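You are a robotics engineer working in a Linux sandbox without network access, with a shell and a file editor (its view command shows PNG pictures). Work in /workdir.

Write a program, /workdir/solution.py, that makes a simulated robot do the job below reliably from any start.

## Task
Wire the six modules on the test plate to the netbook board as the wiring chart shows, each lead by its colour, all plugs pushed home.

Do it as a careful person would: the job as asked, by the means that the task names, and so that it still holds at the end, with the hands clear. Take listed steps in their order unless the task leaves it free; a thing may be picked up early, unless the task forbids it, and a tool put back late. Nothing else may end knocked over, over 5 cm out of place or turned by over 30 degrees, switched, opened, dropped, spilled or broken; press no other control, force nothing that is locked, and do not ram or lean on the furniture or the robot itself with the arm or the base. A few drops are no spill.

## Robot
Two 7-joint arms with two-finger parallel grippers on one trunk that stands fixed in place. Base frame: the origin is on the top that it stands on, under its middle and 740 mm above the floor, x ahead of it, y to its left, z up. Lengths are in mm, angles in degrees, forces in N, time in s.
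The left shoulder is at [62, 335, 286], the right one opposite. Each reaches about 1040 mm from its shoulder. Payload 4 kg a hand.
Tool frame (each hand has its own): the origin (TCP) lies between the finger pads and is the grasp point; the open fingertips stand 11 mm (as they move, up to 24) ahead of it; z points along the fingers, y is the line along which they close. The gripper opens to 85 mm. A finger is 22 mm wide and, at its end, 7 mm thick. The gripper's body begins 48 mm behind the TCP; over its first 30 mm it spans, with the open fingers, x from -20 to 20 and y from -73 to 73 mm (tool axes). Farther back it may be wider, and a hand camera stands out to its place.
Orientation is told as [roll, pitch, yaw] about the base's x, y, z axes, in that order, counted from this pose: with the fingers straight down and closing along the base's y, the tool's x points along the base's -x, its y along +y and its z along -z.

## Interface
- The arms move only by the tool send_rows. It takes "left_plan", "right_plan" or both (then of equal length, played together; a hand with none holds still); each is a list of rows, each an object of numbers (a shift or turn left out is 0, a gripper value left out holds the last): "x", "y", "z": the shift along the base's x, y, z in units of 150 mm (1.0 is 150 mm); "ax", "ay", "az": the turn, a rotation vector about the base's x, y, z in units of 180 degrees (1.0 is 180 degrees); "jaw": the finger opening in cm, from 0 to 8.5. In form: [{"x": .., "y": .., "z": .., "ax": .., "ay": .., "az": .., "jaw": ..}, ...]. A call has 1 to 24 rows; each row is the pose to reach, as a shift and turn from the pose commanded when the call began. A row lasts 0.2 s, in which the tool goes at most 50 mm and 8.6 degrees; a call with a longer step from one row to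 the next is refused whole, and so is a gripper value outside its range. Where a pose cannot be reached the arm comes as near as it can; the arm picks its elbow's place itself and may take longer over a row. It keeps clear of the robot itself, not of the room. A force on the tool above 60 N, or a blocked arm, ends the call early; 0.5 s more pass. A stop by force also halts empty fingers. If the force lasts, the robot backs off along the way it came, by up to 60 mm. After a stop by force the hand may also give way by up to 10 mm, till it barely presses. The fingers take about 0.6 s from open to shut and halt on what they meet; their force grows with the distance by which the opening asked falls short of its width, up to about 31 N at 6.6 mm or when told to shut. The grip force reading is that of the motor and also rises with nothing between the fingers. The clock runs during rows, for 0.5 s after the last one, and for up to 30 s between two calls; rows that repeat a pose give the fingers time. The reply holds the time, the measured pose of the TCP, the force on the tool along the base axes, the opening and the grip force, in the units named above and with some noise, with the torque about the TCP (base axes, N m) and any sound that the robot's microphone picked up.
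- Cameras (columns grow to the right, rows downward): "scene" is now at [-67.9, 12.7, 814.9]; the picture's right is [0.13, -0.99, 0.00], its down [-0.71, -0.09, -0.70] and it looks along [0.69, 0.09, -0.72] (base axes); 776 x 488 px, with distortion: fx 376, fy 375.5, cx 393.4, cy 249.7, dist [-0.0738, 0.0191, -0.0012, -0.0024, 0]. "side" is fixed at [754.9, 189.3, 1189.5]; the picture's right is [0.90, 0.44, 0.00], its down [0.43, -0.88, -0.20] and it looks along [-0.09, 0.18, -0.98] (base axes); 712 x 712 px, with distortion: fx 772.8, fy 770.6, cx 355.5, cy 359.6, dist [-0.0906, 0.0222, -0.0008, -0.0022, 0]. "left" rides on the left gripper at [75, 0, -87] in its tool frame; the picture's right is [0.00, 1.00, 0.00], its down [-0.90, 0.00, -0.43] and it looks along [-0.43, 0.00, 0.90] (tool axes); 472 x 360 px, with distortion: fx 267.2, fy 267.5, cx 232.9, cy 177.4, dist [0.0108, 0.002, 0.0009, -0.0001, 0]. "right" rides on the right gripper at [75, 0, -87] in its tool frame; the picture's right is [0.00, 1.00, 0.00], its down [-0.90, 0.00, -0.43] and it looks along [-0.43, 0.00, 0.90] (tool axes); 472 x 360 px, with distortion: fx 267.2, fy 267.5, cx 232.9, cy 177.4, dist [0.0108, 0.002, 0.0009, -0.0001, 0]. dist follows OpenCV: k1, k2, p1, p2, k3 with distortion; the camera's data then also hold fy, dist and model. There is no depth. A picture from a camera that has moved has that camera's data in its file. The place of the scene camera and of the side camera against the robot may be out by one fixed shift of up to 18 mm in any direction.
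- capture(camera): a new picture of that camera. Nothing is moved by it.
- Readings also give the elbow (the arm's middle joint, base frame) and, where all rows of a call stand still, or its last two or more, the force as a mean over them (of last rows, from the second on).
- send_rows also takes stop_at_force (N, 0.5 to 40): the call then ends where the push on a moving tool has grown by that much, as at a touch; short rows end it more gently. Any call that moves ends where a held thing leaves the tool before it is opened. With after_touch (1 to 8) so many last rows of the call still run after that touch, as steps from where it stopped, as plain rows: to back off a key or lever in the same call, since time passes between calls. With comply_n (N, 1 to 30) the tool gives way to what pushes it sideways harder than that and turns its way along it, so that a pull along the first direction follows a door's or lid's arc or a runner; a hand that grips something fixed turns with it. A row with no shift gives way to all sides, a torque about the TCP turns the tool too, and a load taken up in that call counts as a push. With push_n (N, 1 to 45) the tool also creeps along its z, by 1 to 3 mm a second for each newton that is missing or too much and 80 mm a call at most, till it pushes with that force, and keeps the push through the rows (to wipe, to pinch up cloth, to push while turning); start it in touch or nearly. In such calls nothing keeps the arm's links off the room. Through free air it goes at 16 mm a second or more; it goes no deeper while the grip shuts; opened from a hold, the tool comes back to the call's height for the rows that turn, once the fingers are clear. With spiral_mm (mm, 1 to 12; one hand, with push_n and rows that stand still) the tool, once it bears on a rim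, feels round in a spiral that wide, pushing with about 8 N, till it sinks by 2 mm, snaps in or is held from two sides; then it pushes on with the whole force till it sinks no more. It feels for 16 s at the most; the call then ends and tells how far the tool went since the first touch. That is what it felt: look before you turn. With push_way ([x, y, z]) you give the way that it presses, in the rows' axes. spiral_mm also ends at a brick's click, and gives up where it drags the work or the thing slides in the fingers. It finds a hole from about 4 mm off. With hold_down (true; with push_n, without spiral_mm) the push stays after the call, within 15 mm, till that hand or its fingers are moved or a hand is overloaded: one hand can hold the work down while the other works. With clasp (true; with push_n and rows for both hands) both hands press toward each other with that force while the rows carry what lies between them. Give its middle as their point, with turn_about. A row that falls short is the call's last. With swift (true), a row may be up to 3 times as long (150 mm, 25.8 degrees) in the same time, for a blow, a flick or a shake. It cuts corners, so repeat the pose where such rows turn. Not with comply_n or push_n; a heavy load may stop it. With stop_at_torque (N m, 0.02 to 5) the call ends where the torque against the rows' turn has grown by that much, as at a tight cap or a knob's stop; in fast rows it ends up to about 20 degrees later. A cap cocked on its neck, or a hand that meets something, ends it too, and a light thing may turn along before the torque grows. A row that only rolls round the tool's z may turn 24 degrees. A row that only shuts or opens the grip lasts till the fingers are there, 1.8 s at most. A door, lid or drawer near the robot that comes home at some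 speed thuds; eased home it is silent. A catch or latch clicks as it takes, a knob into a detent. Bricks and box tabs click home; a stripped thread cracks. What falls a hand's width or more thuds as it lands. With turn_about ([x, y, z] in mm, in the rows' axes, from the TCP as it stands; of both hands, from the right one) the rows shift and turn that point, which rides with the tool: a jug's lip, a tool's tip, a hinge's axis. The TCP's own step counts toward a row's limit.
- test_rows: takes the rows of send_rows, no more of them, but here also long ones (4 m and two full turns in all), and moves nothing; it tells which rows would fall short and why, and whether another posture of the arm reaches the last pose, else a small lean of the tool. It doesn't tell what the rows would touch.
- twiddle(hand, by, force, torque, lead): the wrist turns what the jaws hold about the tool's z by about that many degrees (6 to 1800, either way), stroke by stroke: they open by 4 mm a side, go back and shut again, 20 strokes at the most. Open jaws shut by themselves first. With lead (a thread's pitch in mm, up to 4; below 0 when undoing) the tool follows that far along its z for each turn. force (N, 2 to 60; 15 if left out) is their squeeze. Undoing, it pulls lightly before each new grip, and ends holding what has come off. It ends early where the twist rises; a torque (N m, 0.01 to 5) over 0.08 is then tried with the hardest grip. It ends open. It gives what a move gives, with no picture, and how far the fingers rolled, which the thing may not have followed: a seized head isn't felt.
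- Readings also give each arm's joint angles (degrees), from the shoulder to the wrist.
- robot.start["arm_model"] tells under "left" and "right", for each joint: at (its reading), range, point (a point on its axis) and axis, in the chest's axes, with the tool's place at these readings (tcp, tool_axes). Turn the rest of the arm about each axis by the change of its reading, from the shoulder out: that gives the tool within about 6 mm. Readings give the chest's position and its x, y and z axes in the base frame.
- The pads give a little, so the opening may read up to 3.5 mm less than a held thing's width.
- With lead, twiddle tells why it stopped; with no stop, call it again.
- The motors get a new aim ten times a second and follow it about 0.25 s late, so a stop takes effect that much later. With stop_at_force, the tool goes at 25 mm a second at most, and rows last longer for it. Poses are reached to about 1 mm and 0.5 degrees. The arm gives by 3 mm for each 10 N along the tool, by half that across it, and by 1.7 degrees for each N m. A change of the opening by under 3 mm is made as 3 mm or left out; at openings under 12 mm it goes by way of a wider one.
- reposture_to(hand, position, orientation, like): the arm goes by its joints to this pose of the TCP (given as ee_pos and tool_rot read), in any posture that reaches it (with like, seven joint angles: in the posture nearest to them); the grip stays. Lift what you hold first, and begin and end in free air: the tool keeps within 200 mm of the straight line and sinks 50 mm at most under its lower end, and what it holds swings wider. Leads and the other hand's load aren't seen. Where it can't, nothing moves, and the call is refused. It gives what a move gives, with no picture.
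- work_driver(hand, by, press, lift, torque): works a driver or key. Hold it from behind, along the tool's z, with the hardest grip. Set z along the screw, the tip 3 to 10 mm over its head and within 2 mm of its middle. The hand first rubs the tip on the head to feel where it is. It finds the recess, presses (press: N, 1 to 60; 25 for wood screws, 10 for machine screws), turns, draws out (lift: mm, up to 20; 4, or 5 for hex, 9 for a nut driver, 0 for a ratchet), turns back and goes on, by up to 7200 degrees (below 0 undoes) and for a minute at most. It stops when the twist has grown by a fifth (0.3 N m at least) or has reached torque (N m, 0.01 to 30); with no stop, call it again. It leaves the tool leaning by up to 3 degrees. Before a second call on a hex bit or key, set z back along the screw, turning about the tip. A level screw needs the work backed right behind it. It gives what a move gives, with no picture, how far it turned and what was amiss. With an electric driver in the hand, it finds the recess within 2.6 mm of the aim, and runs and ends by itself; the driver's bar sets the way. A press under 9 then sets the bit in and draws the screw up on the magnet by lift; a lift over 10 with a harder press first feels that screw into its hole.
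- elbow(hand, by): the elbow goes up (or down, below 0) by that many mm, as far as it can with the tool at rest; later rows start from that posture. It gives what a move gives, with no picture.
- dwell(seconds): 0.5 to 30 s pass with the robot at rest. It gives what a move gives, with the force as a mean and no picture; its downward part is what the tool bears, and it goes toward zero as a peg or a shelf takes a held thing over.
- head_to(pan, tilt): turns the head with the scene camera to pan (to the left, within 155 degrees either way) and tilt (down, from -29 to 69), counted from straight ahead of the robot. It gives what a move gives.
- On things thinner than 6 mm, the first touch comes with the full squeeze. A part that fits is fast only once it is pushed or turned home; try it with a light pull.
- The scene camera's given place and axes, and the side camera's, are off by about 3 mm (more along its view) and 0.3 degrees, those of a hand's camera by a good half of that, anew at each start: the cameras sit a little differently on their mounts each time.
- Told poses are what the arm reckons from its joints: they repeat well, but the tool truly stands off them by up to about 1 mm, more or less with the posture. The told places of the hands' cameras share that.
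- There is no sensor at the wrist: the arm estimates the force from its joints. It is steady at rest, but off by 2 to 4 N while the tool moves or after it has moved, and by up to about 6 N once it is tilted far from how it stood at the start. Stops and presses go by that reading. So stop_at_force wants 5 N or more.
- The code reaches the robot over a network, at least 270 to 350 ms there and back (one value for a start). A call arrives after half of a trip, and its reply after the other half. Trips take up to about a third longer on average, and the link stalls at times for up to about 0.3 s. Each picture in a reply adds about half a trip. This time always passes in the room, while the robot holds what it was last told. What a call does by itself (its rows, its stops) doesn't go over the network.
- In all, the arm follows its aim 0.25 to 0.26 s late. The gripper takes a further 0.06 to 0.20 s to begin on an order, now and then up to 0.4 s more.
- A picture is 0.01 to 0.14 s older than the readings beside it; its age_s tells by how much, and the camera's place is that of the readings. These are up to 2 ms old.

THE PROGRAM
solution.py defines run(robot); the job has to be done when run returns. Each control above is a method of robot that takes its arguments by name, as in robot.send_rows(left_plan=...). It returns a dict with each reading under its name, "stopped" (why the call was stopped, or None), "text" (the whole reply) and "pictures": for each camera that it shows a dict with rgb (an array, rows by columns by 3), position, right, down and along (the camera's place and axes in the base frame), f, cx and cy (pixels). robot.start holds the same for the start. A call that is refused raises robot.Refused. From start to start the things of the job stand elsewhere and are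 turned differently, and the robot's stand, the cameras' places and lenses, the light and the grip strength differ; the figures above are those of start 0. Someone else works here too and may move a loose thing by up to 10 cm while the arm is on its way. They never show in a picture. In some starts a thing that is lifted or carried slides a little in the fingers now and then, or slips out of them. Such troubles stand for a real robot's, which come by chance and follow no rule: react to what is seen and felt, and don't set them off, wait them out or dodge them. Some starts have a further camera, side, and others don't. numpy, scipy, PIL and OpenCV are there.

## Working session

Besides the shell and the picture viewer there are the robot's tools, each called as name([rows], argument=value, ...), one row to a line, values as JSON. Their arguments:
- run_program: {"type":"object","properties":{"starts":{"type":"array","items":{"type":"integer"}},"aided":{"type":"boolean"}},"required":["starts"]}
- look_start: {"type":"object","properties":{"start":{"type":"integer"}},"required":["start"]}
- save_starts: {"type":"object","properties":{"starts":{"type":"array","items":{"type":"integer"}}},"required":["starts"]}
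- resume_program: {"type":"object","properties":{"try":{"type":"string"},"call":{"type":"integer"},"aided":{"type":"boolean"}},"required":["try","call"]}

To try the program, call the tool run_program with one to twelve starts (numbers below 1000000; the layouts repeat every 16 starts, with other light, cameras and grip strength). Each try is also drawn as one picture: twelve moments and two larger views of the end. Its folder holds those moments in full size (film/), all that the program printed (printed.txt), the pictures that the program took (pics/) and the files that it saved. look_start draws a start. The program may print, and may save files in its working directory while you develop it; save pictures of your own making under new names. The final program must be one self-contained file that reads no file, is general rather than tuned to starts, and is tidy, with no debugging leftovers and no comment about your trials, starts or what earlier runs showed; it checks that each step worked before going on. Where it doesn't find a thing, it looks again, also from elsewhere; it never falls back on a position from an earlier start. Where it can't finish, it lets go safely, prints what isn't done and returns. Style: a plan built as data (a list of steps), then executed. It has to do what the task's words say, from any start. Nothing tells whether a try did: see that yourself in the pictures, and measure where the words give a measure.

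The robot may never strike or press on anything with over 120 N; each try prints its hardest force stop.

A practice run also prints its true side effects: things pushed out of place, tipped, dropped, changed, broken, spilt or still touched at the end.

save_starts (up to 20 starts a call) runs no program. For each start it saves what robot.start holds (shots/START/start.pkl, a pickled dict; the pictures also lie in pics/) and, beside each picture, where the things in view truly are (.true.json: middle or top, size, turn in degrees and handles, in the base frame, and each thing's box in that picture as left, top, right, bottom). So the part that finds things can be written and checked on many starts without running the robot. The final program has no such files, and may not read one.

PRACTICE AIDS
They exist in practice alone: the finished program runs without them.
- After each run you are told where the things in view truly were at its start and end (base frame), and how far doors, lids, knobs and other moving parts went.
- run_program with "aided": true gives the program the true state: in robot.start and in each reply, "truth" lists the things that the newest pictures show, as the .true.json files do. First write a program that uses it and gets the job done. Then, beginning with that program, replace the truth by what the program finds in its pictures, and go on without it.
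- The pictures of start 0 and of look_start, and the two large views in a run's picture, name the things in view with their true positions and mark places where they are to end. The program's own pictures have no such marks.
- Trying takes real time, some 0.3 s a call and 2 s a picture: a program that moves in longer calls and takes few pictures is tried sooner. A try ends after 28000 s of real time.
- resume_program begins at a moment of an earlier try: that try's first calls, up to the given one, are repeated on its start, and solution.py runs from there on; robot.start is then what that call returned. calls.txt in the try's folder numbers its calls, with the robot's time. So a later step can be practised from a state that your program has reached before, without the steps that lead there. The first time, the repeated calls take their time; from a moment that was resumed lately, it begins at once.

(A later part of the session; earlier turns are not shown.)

View /workdir/v/scene0.png

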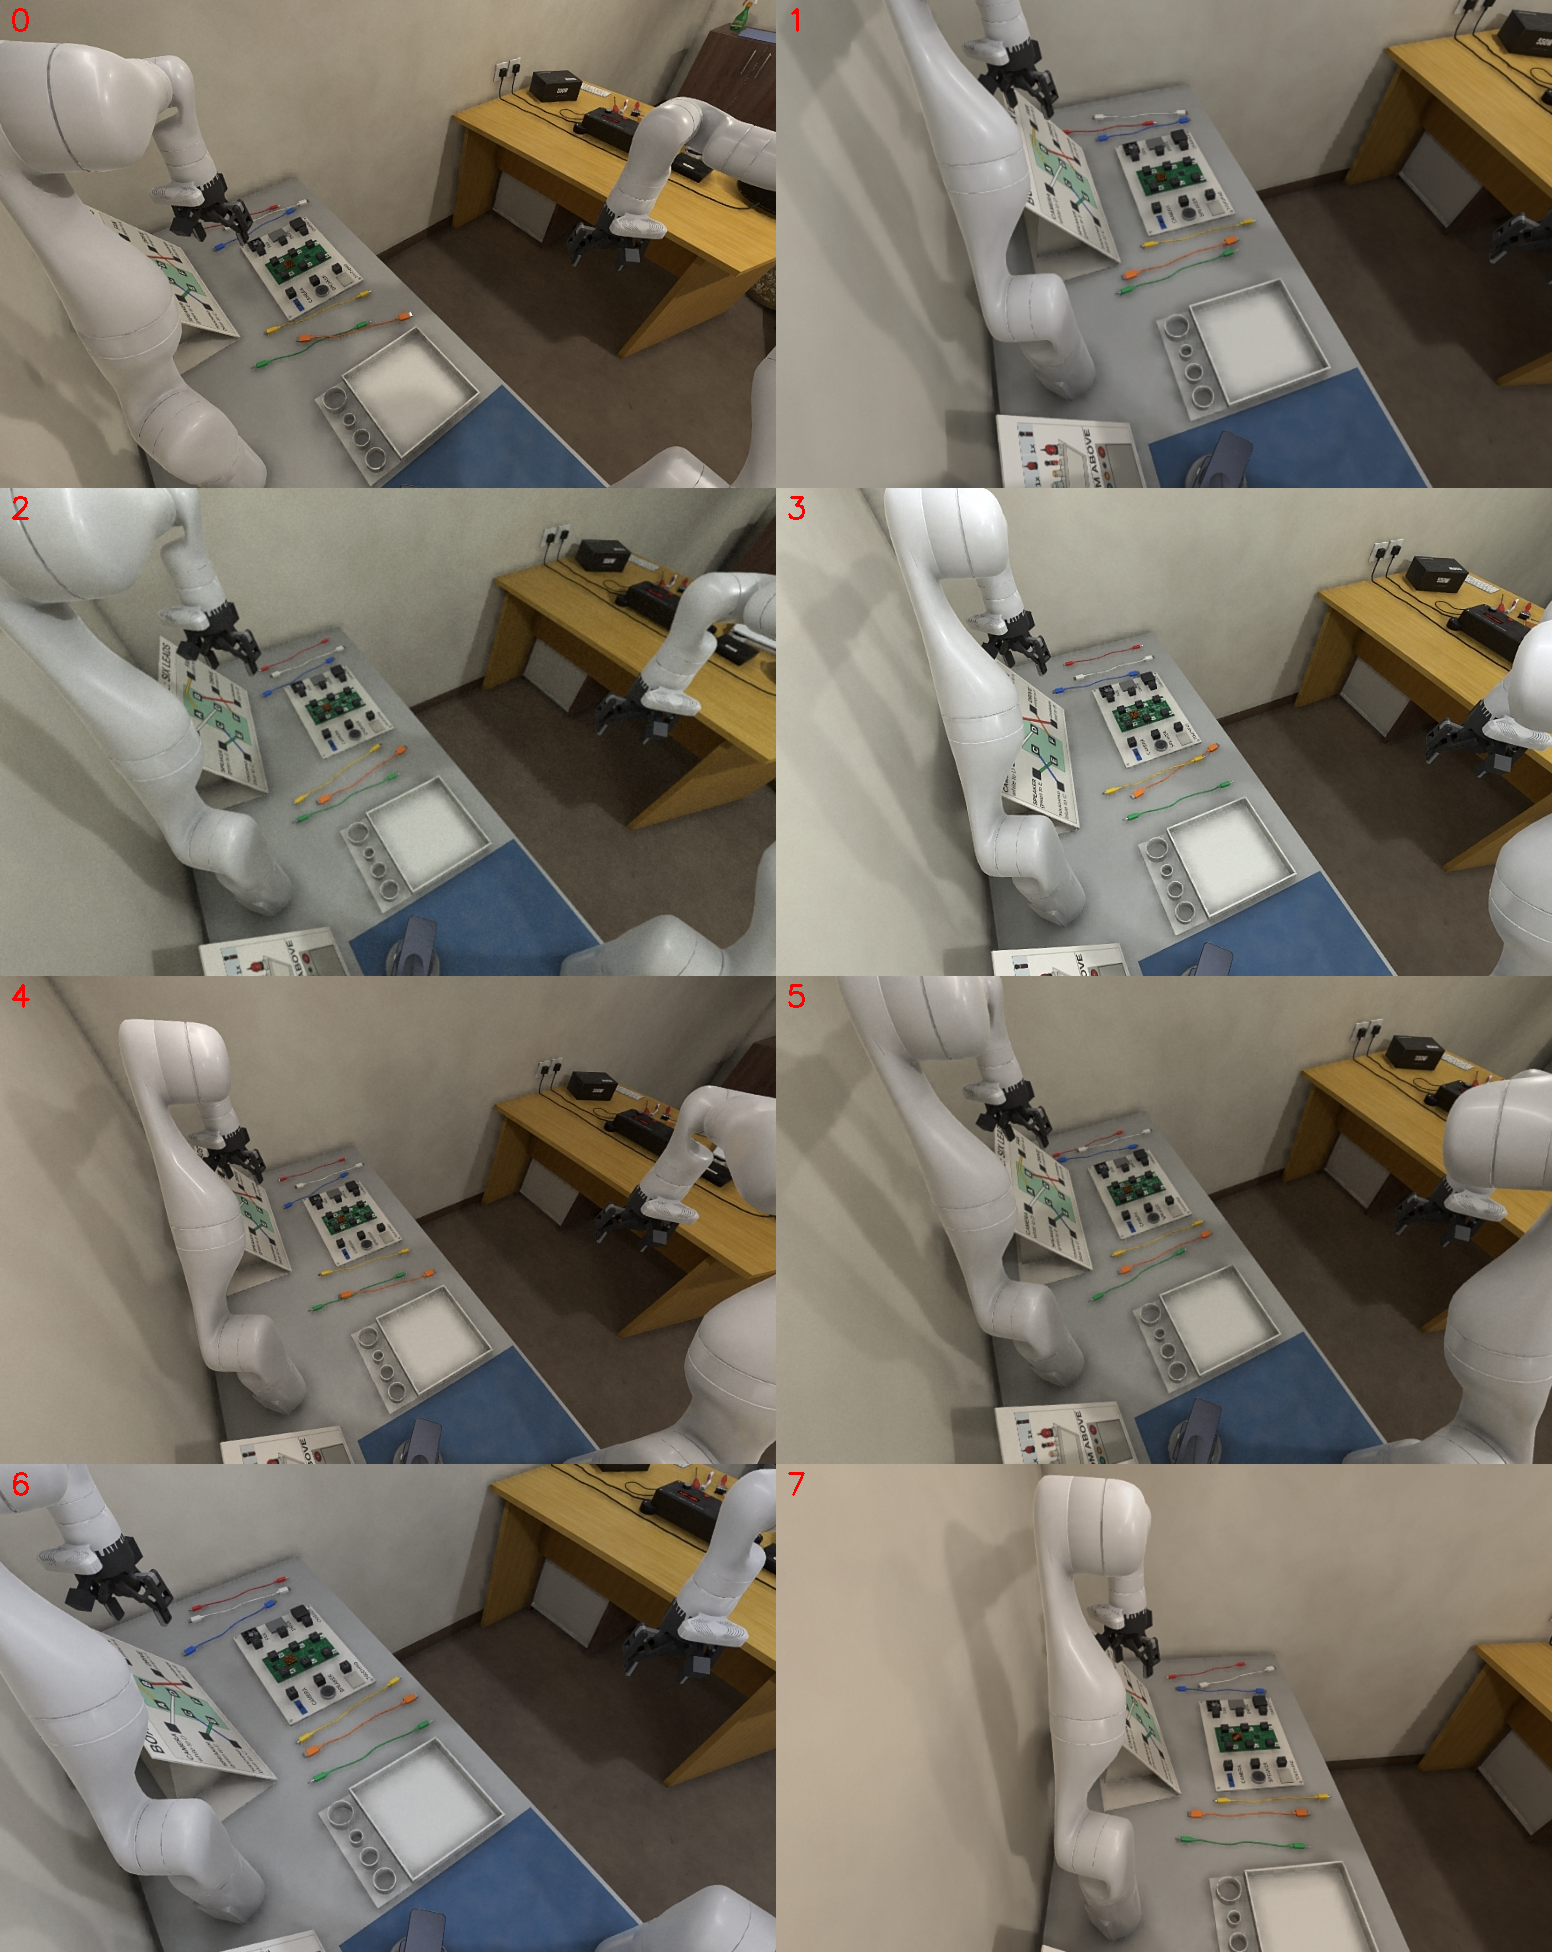

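View /workdir/v/scene1.png

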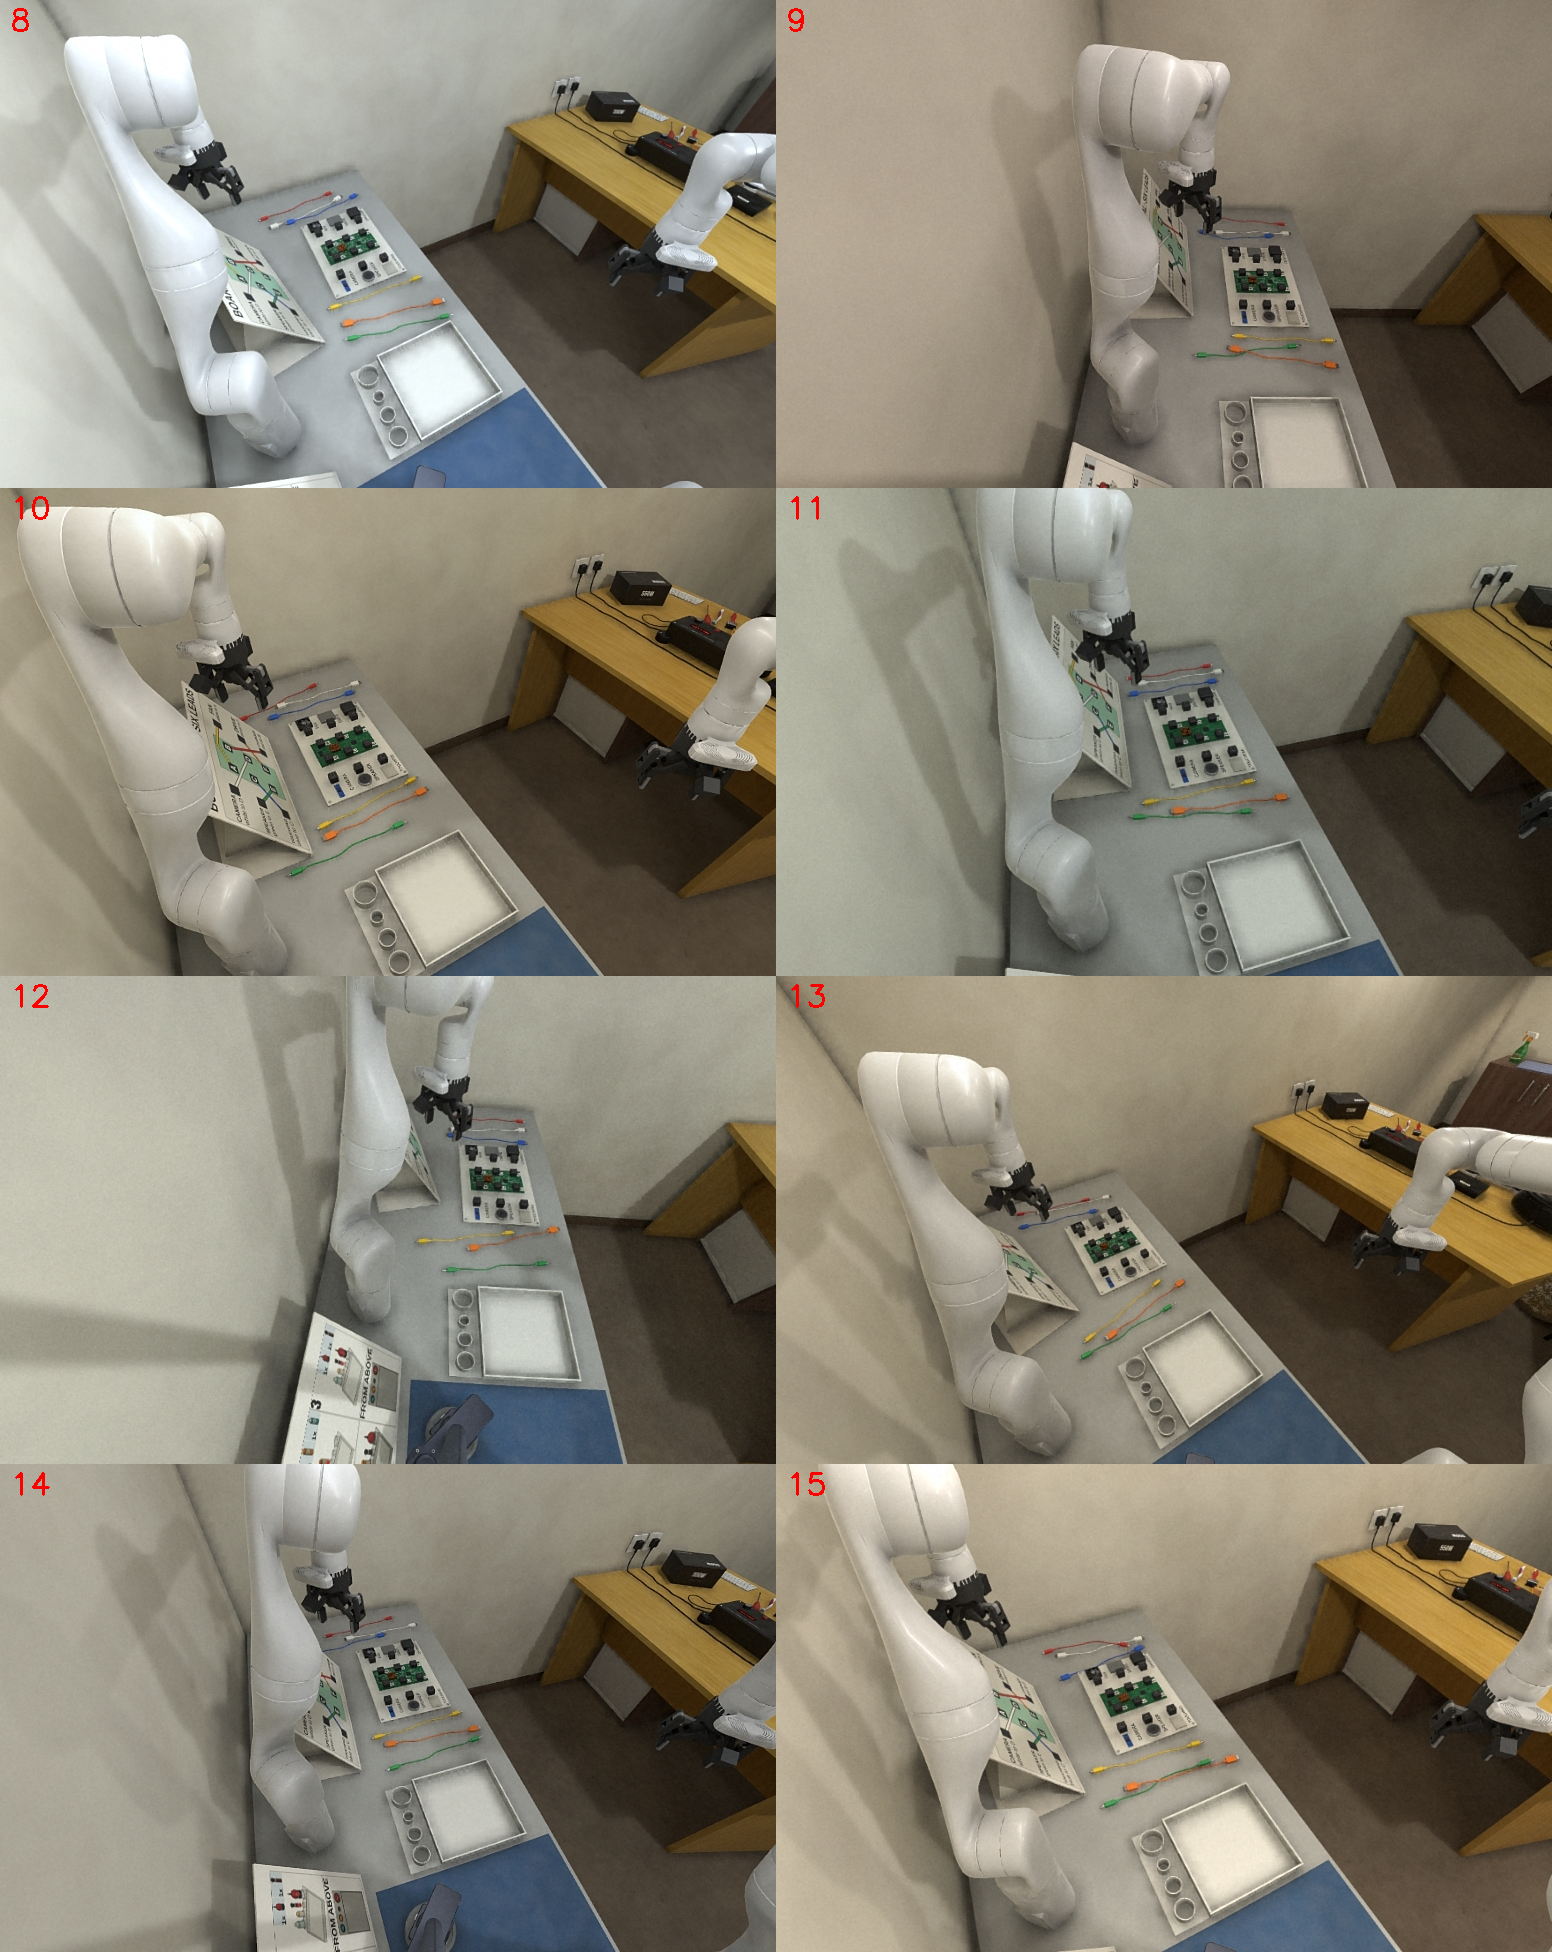

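```bash
cd /workdir; python3 -c "
import cv2,numpy as np,json,glob,pickle
for i in range(16):
    d=pickle.load(open(f'shots/{i}/start.pkl','rb'))
    print(i,list(d['pictures']),d['left_ee_pos'],d['left_joint angles'],d['right_ee_pos'],d['head pan, tilt'],d['chest position'],d['pictures']['left']['f'])
    th={}
    for f in glob.glob(f'shots/{i}/pics/*.true.json'):
        for t in json.load(open(f))['things']:
            th[(t['name'],tuple(t['centre']))]=t
    for k in sorted(th):
        t=th[k]
        if 'lead' not in t['name']: print('   ',t['name'],t['centre'],t.get('size'),t.get('yaw'),t.get('tilt'),t.get('foot_top_z'), {a:b for a,b in t.items() if a not in ('name','centre','size','yaw','tilt','foot_top_z','box')})
"
python3 -c "
import cv2,numpy as np
for g in range(4):
    ims=[cv2.imread(f'shots/{i}/pics/000_side.png') for i in range(g*4,g*4+4)]
    ims=[cv2.resize(i,(712,712)) for i in ims]
    for k,i in enumerate(ims): cv2.putText(i,str(g*4+k),(10,30),0,1,(0,0,255),2)
    cv2.imwrite(f'v/side{g}.png',np.vstack([np.hstack(ims[r*2:r*2+2]) for r in range(2)]))
"
```

```text
0 ['scene', 'right', 'left', 'side'] [419.7, 434.6, 296.1] [23.0, 12.4, 48.7, 98.4, -9.8, 73.5, -152.1] [498.8, -335.2, 244.7] [7.5, 45.7] [-0.5, 0.6, 285.8] 267.2
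    blue plug [653.0, 662.0, 5.0] [17.0, 9.0, 35.0] 50.0 90 [0.0, 9.0] {}
    blue plug [854.0, 494.0, 5.0] [17.0, 9.0, 35.0] 50.0 90 [0.0, 9.0] {}
    green plug [295.0, 387.0, 6.0] [11.0, 11.0, 40.0] 32.0 90 [0.0, 11.0] {}
    green plug [442.0, 163.0, 6.0] [11.0, 11.0, 40.0] 33.0 90 [0.0, 11.0] {}
    orange plug [380.0, 305.0, 5.0] [17.0, 9.0, 35.0] 14.0 88 [0.0, 10.0] {}
    orange plug [480.0, 63.0, 5.0] [17.0, 9.0, 35.0] 28.0 90 [0.0, 9.0] {}
    white plug [744.0, 674.0, 5.0] [17.0, 9.0, 35.0] 37.0 90 [0.0, 9.0] {}
    white plug [904.0, 465.0, 5.0] [17.0, 9.0, 35.0] 37.0 90 [0.0, 9.0] {}
    yellow plug [389.0, 394.0, 6.0] [11.0, 11.0, 36.0] 35.0 90 [0.0, 11.0] {}
    yellow plug [539.0, 178.0, 6.0] [11.0, 11.0, 36.0] 35.0 90 [0.0, 11.0] {}
1 ['scene', 'right', 'left', 'side'] [425.9, 620.0, 285.2] [-31.1, 22.7, 11.1, 82.2, -4.4, 75.5, -137.5] [498.9, -335.6, 244.2] [26.6, 54.6] [-0.4, 0.4, 285.9] 267.2
    blue plug [680.0, 650.0, 5.0] [17.0, 9.0, 35.0] 46.0 90 [0.0, 9.0] {}
    blue plug [868.0, 467.0, 5.0] [17.0, 9.0, 35.0] 46.0 90 [0.0, 9.0] {}
    green plug [265.0, 332.0, 6.0] [11.0, 11.0, 40.0] 50.0 90 [0.0, 11.0] {}
    green plug [470.0, 159.0, 6.0] [11.0, 11.0, 40.0] 50.0 90 [0.0, 11.0] {}
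    orange plug [306.0, 342.0, 5.0] [17.0, 9.0, 35.0] 49.0 90 [0.0, 9.0] {}
    orange plug [505.0, 169.0, 5.0] [17.0, 9.0, 35.0] 49.0 90 [0.0, 9.0] {}
    white plug [760.0, 714.0, 5.0] [17.0, 9.0, 35.0] 32.0 90 [0.0, 9.0] {}
    white plug [899.0, 490.0, 5.0] [17.0, 9.0, 35.0] 32.0 90 [0.0, 9.0] {}
    yellow plug [399.0, 346.0, 6.0] [11.0, 11.0, 36.0] 43.0 90 [0.0, 11.0] {}
    yellow plug [578.0, 152.0, 6.0] [11.0, 11.0, 36.0] 43.0 90 [0.0, 11.0] {}
2 ['scene', 'right', 'left', 'side'] [390.5, 490.4, 332.6] [-5.4, 8.0, 24.2, 93.7, -3.4, 79.1, -149.9] [498.9, -335.8, 244.1] [15.0, 50.6] [-0.2, 0.4, 285.7] 267.2
    blue plug [621.0, 638.0, 5.0] [17.0, 9.0, 35.0] 58.0 90 [0.0, 9.0] {}
    blue plug [843.0, 497.0, 5.0] [17.0, 9.0, 35.0] 58.0 90 [0.0, 9.0] {}
    green plug [237.0, 341.0, 6.0] [11.0, 11.0, 40.0] 43.0 90 [0.0, 11.0] {}
    green plug [423.0, 148.0, 6.0] [11.0, 11.0, 40.0] 44.0 90 [0.0, 11.0] {}
    orange plug [303.0, 307.0, 5.0] [17.0, 9.0, 35.0] 48.0 90 [0.0, 9.0] {}
    orange plug [514.0, 151.0, 5.0] [17.0, 9.0, 35.0] 57.0 90 [0.0, 9.0] {}
    white plug [716.0, 656.0, 5.0] [17.0, 9.0, 35.0] 50.0 90 [0.0, 9.0] {}
    white plug [917.0, 486.0, 5.0] [17.0, 9.0, 35.0] 50.0 90 [0.0, 9.0] {}
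    yellow plug [284.0, 367.0, 6.0] [11.0, 11.0, 36.0] 57.0 90 [0.0, 11.0] {}
    yellow plug [505.0, 222.0, 6.0] [11.0, 11.0, 36.0] 57.0 90 [0.0, 11.0] {}
3 ['scene', 'right', 'left', 'side'] [445.0, 607.1, 265.7] [-21.8, 24.9, 21.3, 83.5, -9.1, 73.2, -136.1] [498.9, -335.1, 264.8] [21.2, 49.2] [-0.5, 0.4, 285.8] 267.2
    blue plug [624.0, 701.0, 5.0] [17.0, 9.0, 35.0] 41.0 90 [0.0, 9.0] {}
    blue plug [796.0, 502.0, 5.0] [17.0, 9.0, 35.0] 41.0 90 [0.0, 9.0] {}
    green plug [292.0, 282.0, 6.0] [11.0, 11.0, 40.0] 43.0 90 [0.0, 11.0] {}
    green plug [474.0, 86.0, 6.0] [11.0, 11.0, 40.0] 43.0 90 [0.0, 11.0] {}
    orange plug [359.0, 295.0, 5.0] [17.0, 9.0, 35.0] 58.0 90 [0.0, 9.0] {}
    orange plug [581.0, 154.0, 5.0] [17.0, 9.0, 35.0] 58.0 90 [0.0, 9.0] {}
    white plug [707.0, 672.0, 5.0] [17.0, 9.0, 35.0] 46.0 90 [0.0, 9.0] {}
    white plug [895.0, 488.0, 5.0] [17.0, 9.0, 35.0] 46.0 90 [0.0, 9.0] {}
    yellow plug [339.0, 365.0, 6.0] [11.0, 11.0, 36.0] 45.0 90 [0.0, 11.0] {}
    yellow plug [527.0, 180.0, 6.0] [11.0, 11.0, 36.0] 45.0 88 [0.0, 12.0] {}
4 ['scene', 'right', 'left', 'side'] [453.4, 601.3, 273.8] [-17.5, 25.5, 26.5, 81.9, -11.4, 75.2, -135.3] [499.0, -335.5, 273.5] [16.4, 47.3] [-0.3, 0.6, 286.0] 267.2
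    blue plug [621.0, 635.0, 5.0] [17.0, 9.0, 35.0] 60.0 90 [0.0, 9.0] {}
    blue plug [848.0, 503.0, 5.0] [17.0, 9.0, 35.0] 60.0 90 [0.0, 9.0] {}
    green plug [276.0, 358.0, 6.0] [11.0, 11.0, 40.0] 42.0 90 [0.0, 11.0] {}
    green plug [455.0, 158.0, 6.0] [11.0, 11.0, 40.0] 41.0 90 [0.0, 11.0] {}
    orange plug [339.0, 295.0, 6.0] [17.0, 9.0, 35.0] 32.0 89 [0.0, 13.0] {}
    orange plug [485.0, 77.0, 5.0] [17.0, 9.0, 35.0] 42.0 90 [0.0, 9.0] {}
    white plug [733.0, 646.0, 5.0] [17.0, 9.0, 35.0] 47.0 90 [0.0, 9.0] {}
    white plug [925.0, 467.0, 5.0] [17.0, 9.0, 35.0] 47.0 90 [0.0, 9.0] {}
    yellow plug [390.0, 382.0, 6.0] [11.0, 11.0, 36.0] 36.0 90 [0.0, 11.0] {}
    yellow plug [544.0, 169.0, 6.0] [11.0, 11.0, 36.0] 36.0 90 [0.0, 11.0] {}
5 ['scene', 'right', 'left', 'side'] [411.9, 551.2, 316.7] [-11.9, 15.5, 27.2, 88.0, -7.1, 78.3, -140.3] [498.5, -334.9, 244.0] [19.9, 51.1] [-0.4, 0.5, 285.7] 267.2
    blue plug [669.0, 703.0, 5.0] [17.0, 9.0, 35.0] 37.0 90 [0.0, 9.0] {}
    blue plug [826.0, 492.0, 5.0] [17.0, 9.0, 35.0] 37.0 90 [0.0, 9.0] {}
    green plug [233.0, 339.0, 6.0] [11.0, 11.0, 40.0] 53.0 90 [0.0, 11.0] {}
    green plug [447.0, 178.0, 6.0] [11.0, 11.0, 40.0] 53.0 90 [0.0, 11.0] {}
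    orange plug [333.0, 305.0, 5.0] [17.0, 9.0, 35.0] 48.0 90 [0.0, 9.0] {}
    orange plug [529.0, 129.0, 5.0] [17.0, 9.0, 35.0] 48.0 90 [0.0, 9.0] {}
    white plug [743.0, 666.0, 5.0] [17.0, 9.0, 35.0] 45.0 90 [0.0, 9.0] {}
    white plug [929.0, 479.0, 5.0] [17.0, 9.0, 35.0] 45.0 90 [0.0, 9.0] {}
    yellow plug [374.0, 347.0, 6.0] [11.0, 11.0, 36.0] 45.0 90 [0.0, 11.0] {}
    yellow plug [562.0, 162.0, 6.0] [11.0, 11.0, 36.0] 45.0 90 [0.0, 11.0] {}
6 ['scene', 'right', 'left', 'side'] [403.3, 558.4, 310.4] [-12.9, 15.3, 27.6, 89.4, -7.2, 77.2, -138.7] [498.5, -335.0, 244.6] [10.7, 53.6] [-0.3, 0.6, 285.9] 267.2
    blue plug [597.0, 691.0, 5.0] [17.0, 9.0, 35.0] 56.0 90 [0.0, 9.0] {}
    blue plug [815.0, 544.0, 5.0] [17.0, 9.0, 35.0] 56.0 90 [0.0, 9.0] {}
    green plug [307.0, 259.0, 6.0] [11.0, 11.0, 40.0] 42.0 90 [0.0, 11.0] {}
    green plug [485.0, 58.0, 6.0] [11.0, 11.0, 40.0] 42.0 90 [0.0, 11.0] {}
    orange plug [366.0, 290.0, 5.0] [17.0, 9.0, 35.0] 44.0 90 [0.0, 9.0] {}
    orange plug [550.0, 103.0, 5.0] [17.0, 9.0, 35.0] 45.0 90 [0.0, 9.0] {}
    white plug [714.0, 731.0, 5.0] [17.0, 9.0, 35.0] 39.0 90 [0.0, 9.0] {}
    white plug [879.0, 526.0, 5.0] [17.0, 9.0, 35.0] 39.0 90 [0.0, 9.0] {}
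    yellow plug [394.0, 316.0, 6.0] [11.0, 11.0, 36.0] 50.0 90 [0.0, 11.0] {}
    yellow plug [596.0, 148.0, 6.0] [11.0, 11.0, 36.0] 50.0 90 [0.0, 11.0] {}
7 ['scene', 'right', 'left', 'side'] [403.7, 599.7, 290.9] [-27.1, 18.6, 15.4, 87.4, -5.1, 74.7, -136.9] [498.8, -335.5, 244.2] [40.8, 43.4] [-0.3, 0.3, 285.9] 267.2
    blue plug [677.0, 680.0, 5.0] [17.0, 9.0, 35.0] 38.0 90 [0.0, 9.0] {}
    blue plug [839.0, 473.0, 5.0] [17.0, 9.0, 35.0] 38.0 90 [0.0, 9.0] {}
    green plug [269.0, 335.0, 6.0] [11.0, 11.0, 40.0] 36.0 90 [0.0, 11.0] {}
    green plug [427.0, 118.0, 6.0] [11.0, 11.0, 40.0] 36.0 90 [0.0, 11.0] {}
    orange plug [337.0, 356.0, 5.0] [17.0, 9.0, 35.0] 41.0 90 [0.0, 9.0] {}
    orange plug [509.0, 157.0, 5.0] [17.0, 9.0, 35.0] 41.0 90 [0.0, 9.0] {}
    white plug [738.0, 637.0, 5.0] [17.0, 9.0, 35.0] 61.0 90 [0.0, 9.0] {}
    white plug [968.0, 509.0, 5.0] [17.0, 9.0, 35.0] 61.0 90 [0.0, 9.0] {}
    yellow plug [408.0, 331.0, 6.0] [11.0, 11.0, 36.0] 43.0 90 [0.0, 11.0] {}
    yellow plug [586.0, 137.0, 6.0] [11.0, 11.0, 36.0] 43.0 90 [0.0, 11.0] {}
8 ['scene', 'right', 'left', 'side'] [427.2, 619.4, 307.1] [-23.7, 22.6, 22.3, 79.3, -8.5, 79.8, -134.1] [499.1, -335.4, 244.4] [17.5, 46.5] [-0.4, 0.5, 285.9] 267.2
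    blue plug [674.0, 645.0, 6.0] [17.0, 9.0, 35.0] 45.0 90 [0.0, 12.0] {}
    blue plug [882.0, 485.0, 5.0] [17.0, 9.0, 35.0] 61.0 90 [0.0, 9.0] {}
    green plug [321.0, 271.0, 6.0] [11.0, 11.0, 40.0] 32.0 90 [0.0, 11.0] {}
    green plug [464.0, 44.0, 6.0] [11.0, 11.0, 40.0] 32.0 90 [0.0, 11.0] {}
    orange plug [360.0, 296.0, 5.0] [17.0, 9.0, 35.0] 33.0 90 [0.0, 9.0] {}
    orange plug [504.0, 76.0, 5.0] [17.0, 9.0, 35.0] 33.0 90 [0.0, 9.0] {}
    white plug [639.0, 689.0, 5.0] [17.0, 9.0, 35.0] 50.0 90 [0.0, 9.0] {}
    white plug [853.0, 537.0, 5.0] [17.0, 9.0, 35.0] 63.0 90 [0.0, 9.0] {}
    yellow plug [395.0, 353.0, 6.0] [11.0, 11.0, 36.0] 41.0 90 [0.0, 11.0] {}
    yellow plug [569.0, 155.0, 6.0] [11.0, 11.0, 36.0] 41.0 90 [0.0, 11.0] {}
9 ['scene', 'right', 'left', 'side'] [387.0, 492.5, 328.4] [-2.9, 7.9, 27.6, 94.7, -3.8, 78.4, -148.9] [498.9, -335.5, 244.4] [46.6, 42.2] [-0.1, 0.6, 285.7] 267.2
    blue plug [678.0, 703.0, 5.0] [17.0, 9.0, 35.0] 20.0 90 [0.0, 9.0] {}
    blue plug [848.0, 511.0, 5.0] [17.0, 9.0, 35.0] 54.0 90 [0.0, 9.0] {}
    green plug [289.0, 354.0, 6.0] [11.0, 11.0, 40.0] 47.0 90 [0.0, 11.0] {}
    green plug [500.0, 190.0, 6.0] [11.0, 11.0, 40.0] 52.0 90 [0.0, 11.0] {}
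    orange plug [372.0, 303.0, 5.0] [17.0, 9.0, 35.0] 31.0 88 [0.0, 10.0] {}
    orange plug [522.0, 87.0, 5.0] [17.0, 9.0, 35.0] 36.0 90 [0.0, 9.0] {}
    white plug [719.0, 659.0, 5.0] [17.0, 9.0, 35.0] 50.0 90 [0.0, 9.0] {}
    white plug [907.0, 475.0, 5.0] [17.0, 9.0, 35.0] 44.0 90 [0.0, 9.0] {}
    yellow plug [410.0, 321.0, 6.0] [11.0, 11.0, 36.0] 42.0 90 [0.0, 11.0] {}
    yellow plug [588.0, 127.0, 6.0] [11.0, 11.0, 36.0] 42.0 90 [0.0, 11.0] {}
10 ['scene', 'right', 'left', 'side'] [417.5, 502.0, 314.3] [-2.8, 13.0, 29.1, 91.7, -6.4, 77.0, -147.2] [499.5, -335.5, 244.9] [17.4, 44.5] [-0.2, 0.6, 285.9] 267.2
    blue plug [679.0, 657.0, 5.0] [17.0, 9.0, 35.0] 45.0 90 [0.0, 9.0] {}
    blue plug [865.0, 472.0, 5.0] [17.0, 9.0, 35.0] 45.0 90 [0.0, 9.0] {}
    green plug [237.0, 355.0, 6.0] [11.0, 11.0, 40.0] 46.0 90 [0.0, 11.0] {}
    green plug [429.0, 168.0, 6.0] [11.0, 11.0, 40.0] 46.0 90 [0.0, 11.0] {}
    orange plug [345.0, 319.0, 5.0] [17.0, 9.0, 35.0] 48.0 90 [0.0, 9.0] {}
    orange plug [540.0, 144.0, 5.0] [17.0, 9.0, 35.0] 48.0 90 [0.0, 9.0] {}
    white plug [735.0, 662.0, 5.0] [17.0, 9.0, 35.0] 44.0 90 [0.0, 9.0] {}
    white plug [918.0, 473.0, 5.0] [17.0, 9.0, 35.0] 44.0 90 [0.0, 9.0] {}
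    yellow plug [365.0, 345.0, 6.0] [11.0, 11.0, 36.0] 51.0 90 [0.0, 11.0] {}
    yellow plug [569.0, 177.0, 6.0] [11.0, 11.0, 36.0] 51.0 90 [0.0, 11.0] {}
11 ['scene', 'right', 'left', 'side'] [445.5, 496.6, 293.7] [-0.5, 17.2, 31.0, 90.6, -9.1, 74.7, -147.2] [498.7, -335.4, 244.5] [31.0, 46.4] [-0.2, 0.4, 285.8] 267.2
    blue plug [673.0, 642.0, 5.0] [17.0, 9.0, 35.0] 45.0 90 [0.0, 9.0] {}
    blue plug [859.0, 457.0, 5.0] [17.0, 9.0, 35.0] 45.0 90 [0.0, 9.0] {}
    green plug [312.0, 384.0, 6.0] [11.0, 11.0, 40.0] 34.0 90 [0.0, 11.0] {}
    green plug [463.0, 162.0, 6.0] [11.0, 11.0, 40.0] 34.0 90 [0.0, 11.0] {}
    orange plug [377.0, 310.0, 5.0] [17.0, 9.0, 35.0] 39.0 90 [0.0, 9.0] {}
    orange plug [543.0, 106.0, 5.0] [17.0, 9.0, 35.0] 39.0 90 [0.0, 9.0] {}
    white plug [729.0, 651.0, 5.0] [17.0, 9.0, 35.0] 45.0 90 [0.0, 9.0] {}
    white plug [913.0, 463.0, 5.0] [17.0, 9.0, 35.0] 45.0 90 [0.0, 9.0] {}
    yellow plug [361.0, 382.0, 6.0] [11.0, 11.0, 36.0] 44.0 90 [0.0, 11.0] {}
    yellow plug [546.0, 195.0, 6.0] [11.0, 11.0, 36.0] 45.0 90 [0.0, 11.0] {}
12 ['scene', 'right', 'left', 'side'] [415.8, 477.1, 277.8] [-0.1, 12.8, 27.9, 98.7, -6.3, 70.0, -150.4] [498.8, -335.3, 278.0] [49.2, 54.4] [-0.4, 0.4, 285.8] 267.2
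    blue plug [684.0, 652.0, 5.0] [17.0, 9.0, 35.0] 41.0 90 [0.0, 9.0] {}
    blue plug [856.0, 453.0, 5.0] [17.0, 9.0, 35.0] 41.0 90 [0.0, 9.0] {}
    green plug [275.0, 272.0, 6.0] [11.0, 11.0, 40.0] 53.0 90 [0.0, 11.0] {}
    green plug [489.0, 111.0, 6.0] [11.0, 11.0, 40.0] 53.0 90 [0.0, 11.0] {}
    orange plug [375.0, 277.0, 5.0] [17.0, 9.0, 35.0] 63.0 90 [0.0, 9.0] {}
    orange plug [609.0, 158.0, 5.0] [17.0, 9.0, 35.0] 63.0 90 [0.0, 9.0] {}
    white plug [716.0, 670.0, 5.0] [17.0, 9.0, 35.0] 49.0 90 [0.0, 9.0] {}
    white plug [915.0, 497.0, 5.0] [17.0, 9.0, 35.0] 49.0 90 [0.0, 9.0] {}
    yellow plug [282.0, 387.0, 6.0] [11.0, 11.0, 36.0] 55.0 90 [0.0, 11.0] {}
    yellow plug [499.0, 237.0, 6.0] [11.0, 11.0, 36.0] 55.0 90 [0.0, 11.0] {}
13 ['scene', 'right', 'left', 'side'] [439.6, 512.4, 286.4] [-1.3, 17.9, 33.2, 91.5, -10.2, 73.6, -143.8] [499.3, -335.3, 244.3] [13.4, 43.5] [-0.2, 0.5, 285.6] 267.2
    blue plug [636.0, 748.0, 5.0] [17.0, 9.0, 35.0] 33.0 90 [0.0, 9.0] {}
    blue plug [779.0, 527.0, 5.0] [17.0, 9.0, 35.0] 33.0 90 [0.0, 9.0] {}
    green plug [238.0, 328.0, 6.0] [11.0, 11.0, 40.0] 48.0 90 [0.0, 11.0] {}
    green plug [436.0, 148.0, 6.0] [11.0, 11.0, 40.0] 48.0 90 [0.0, 11.0] {}
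    orange plug [310.0, 282.0, 5.0] [17.0, 9.0, 35.0] 56.0 90 [0.0, 9.0] {}
    orange plug [528.0, 134.0, 5.0] [17.0, 9.0, 35.0] 56.0 90 [0.0, 9.0] {}
    white plug [723.0, 728.0, 5.0] [17.0, 9.0, 35.0] 35.0 90 [0.0, 9.0] {}
    white plug [872.0, 511.0, 5.0] [17.0, 9.0, 35.0] 35.0 90 [0.0, 9.0] {}
    yellow plug [285.0, 337.0, 6.0] [11.0, 11.0, 36.0] 60.0 90 [0.0, 11.0] {}
    yellow plug [513.0, 203.0, 6.0] [11.0, 11.0, 36.0] 60.0 90 [0.0, 11.0] {}
14 ['scene', 'right', 'left', 'side'] [442.3, 476.8, 311.2] [18.5, 18.5, 54.3, 90.5, -15.2, 78.8, -142.6] [498.9, -335.1, 244.4] [28.3, 51.3] [-0.1, 0.7, 285.8] 267.2
    blue plug [585.0, 720.0, 5.0] [17.0, 9.0, 35.0] 53.0 90 [0.0, 9.0] {}
    blue plug [795.0, 560.0, 5.0] [17.0, 9.0, 35.0] 53.0 90 [0.0, 9.0] {}
    green plug [302.0, 251.0, 6.0] [11.0, 11.0, 40.0] 50.0 90 [0.0, 11.0] {}
    green plug [508.0, 79.0, 6.0] [11.0, 11.0, 40.0] 50.0 90 [0.0, 11.0] {}
    orange plug [368.0, 296.0, 5.0] [17.0, 9.0, 35.0] 41.0 90 [0.0, 9.0] {}
    orange plug [539.0, 96.0, 5.0] [17.0, 9.0, 35.0] 41.0 90 [0.0, 9.0] {}
    white plug [715.0, 662.0, 5.0] [17.0, 9.0, 35.0] 47.0 90 [0.0, 9.0] {}
    white plug [908.0, 482.0, 5.0] [17.0, 9.0, 35.0] 47.0 90 [0.0, 9.0] {}
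    yellow plug [372.0, 340.0, 6.0] [11.0, 11.0, 36.0] 48.0 90 [0.0, 11.0] {}
    yellow plug [569.0, 166.0, 6.0] [11.0, 11.0, 36.0] 49.0 90 [0.0, 11.0] {}
15 ['scene', 'right', 'left', 'side'] [414.1, 624.0, 313.1] [-24.4, 21.4, 22.9, 80.0, -8.3, 80.2, -132.6] [498.9, -335.2, 244.2] [19.7, 48.0] [-0.4, 0.5, 285.8] 267.2
    blue plug [633.0, 625.0, 5.0] [17.0, 9.0, 35.0] 52.0 90 [0.0, 9.0] {}
    blue plug [840.0, 462.0, 5.0] [17.0, 9.0, 35.0] 52.0 90 [0.0, 9.0] {}
    green plug [289.0, 319.0, 6.0] [11.0, 11.0, 40.0] 44.0 90 [0.0, 11.0] {}
    green plug [482.0, 134.0, 6.0] [11.0, 11.0, 40.0] 42.0 90 [0.0, 11.0] {}
    orange plug [350.0, 287.0, 5.0] [17.0, 9.0, 35.0] 37.0 88 [0.0, 10.0] {}
    orange plug [509.0, 78.0, 5.0] [17.0, 9.0, 35.0] 39.0 90 [0.0, 9.0] {}
    white plug [721.0, 687.0, 5.0] [17.0, 9.0, 35.0] 32.0 90 [0.0, 9.0] {}
    white plug [884.0, 482.0, 5.0] [17.0, 9.0, 35.0] 37.0 90 [0.0, 9.0] {}
    yellow plug [366.0, 383.0, 6.0] [11.0, 11.0, 36.0] 38.0 90 [0.0, 11.0] {}
    yellow plug [527.0, 176.0, 6.0] [11.0, 11.0, 36.0] 38.0 90 [0.0, 11.0] {}
```

View /workdir/v/side0.png

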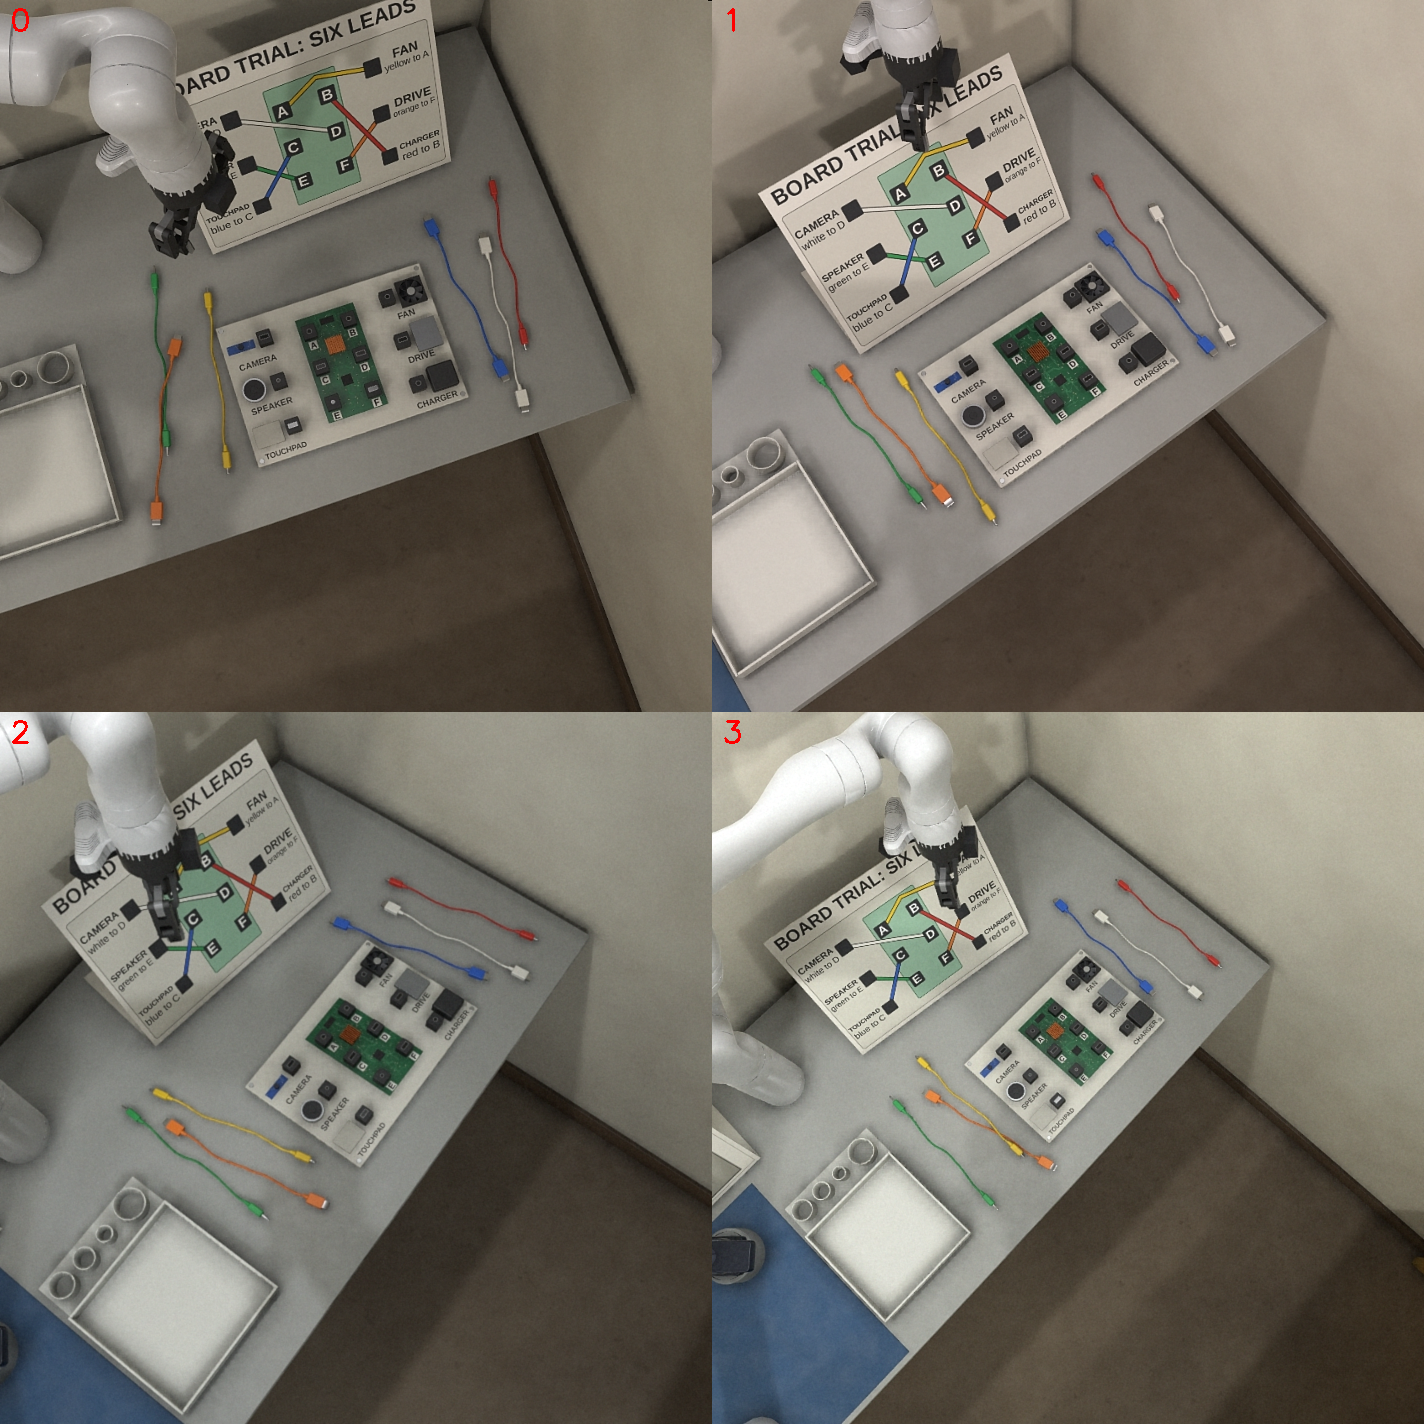

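```bash
cd /workdir; cat > tools.py <<'E'
import cv2,numpy as np,json,glob,pickle
def load(png):
    d=json.load(open(png[:-4]+'.json'))
    for k in ('position','right','down','along','dist'): d[k]=np.array(d[k],float)
    d['rgb']=cv2.imread(png)[:,:,::-1].copy()
    return d
def proj(p,X):
    X=np.asarray(X,float)-p['position']
    z=X@p['along']; x=X@p['right']/z; y=X@p['down']/z
    k1,k2,p1,p2,k3=p['dist']; r2=x*x+y*y; k=1+k1*r2+k2*r2*r2+k3*r2**3
    xd=x*k+2*p1*x*y+p2*(r2+2*x*x); yd=y*k+p1*(r2+2*y*y)+2*p2*x*y
    return np.stack([p['f']*xd+p['cx'],p['fy']*yd+p['cy']],-1)
def ortho(p,o,ex,ey,w,h,res,interp=cv2.INTER_CUBIC):
    u,v=np.meshgrid((np.arange(w)-w/2+.5)*res,(np.arange(h)-h/2+.5)*res)
    X=np.asarray(o,float)+u[...,None]*np.asarray(ex,float)+v[...,None]*np.asarray(ey,float)
    m=proj(p,X).astype(np.float32)
    return cv2.remap(p['rgb'],m[...,0],m[...,1],interp)
def save(n,im): cv2.imwrite(n,np.ascontiguousarray(im[:,:,::-1]) if im.ndim==3 else im)
def grid(ims,n):
    ims=list(ims)
    while len(ims)%n: ims.append(ims[0]*0)
    return np.vstack([np.hstack(ims[i:i+n]) for i in range(0,len(ims),n)])
E
python3 -c "
from tools import *
s=.5**.5
ims=[]
for i in range(16):
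    p=load(f'shots/{i}/pics/000_side.png')
    im=ortho(p,[540,530,0],[s,s,0],[s,-s,0],500,400,2.0).copy()
    cv2.putText(im,str(i),(10,30),0,1,(255,0,0),2)
    ims.append(im)
save('v/a.png',grid(ims,4))
"
```

```text
(no output)
```

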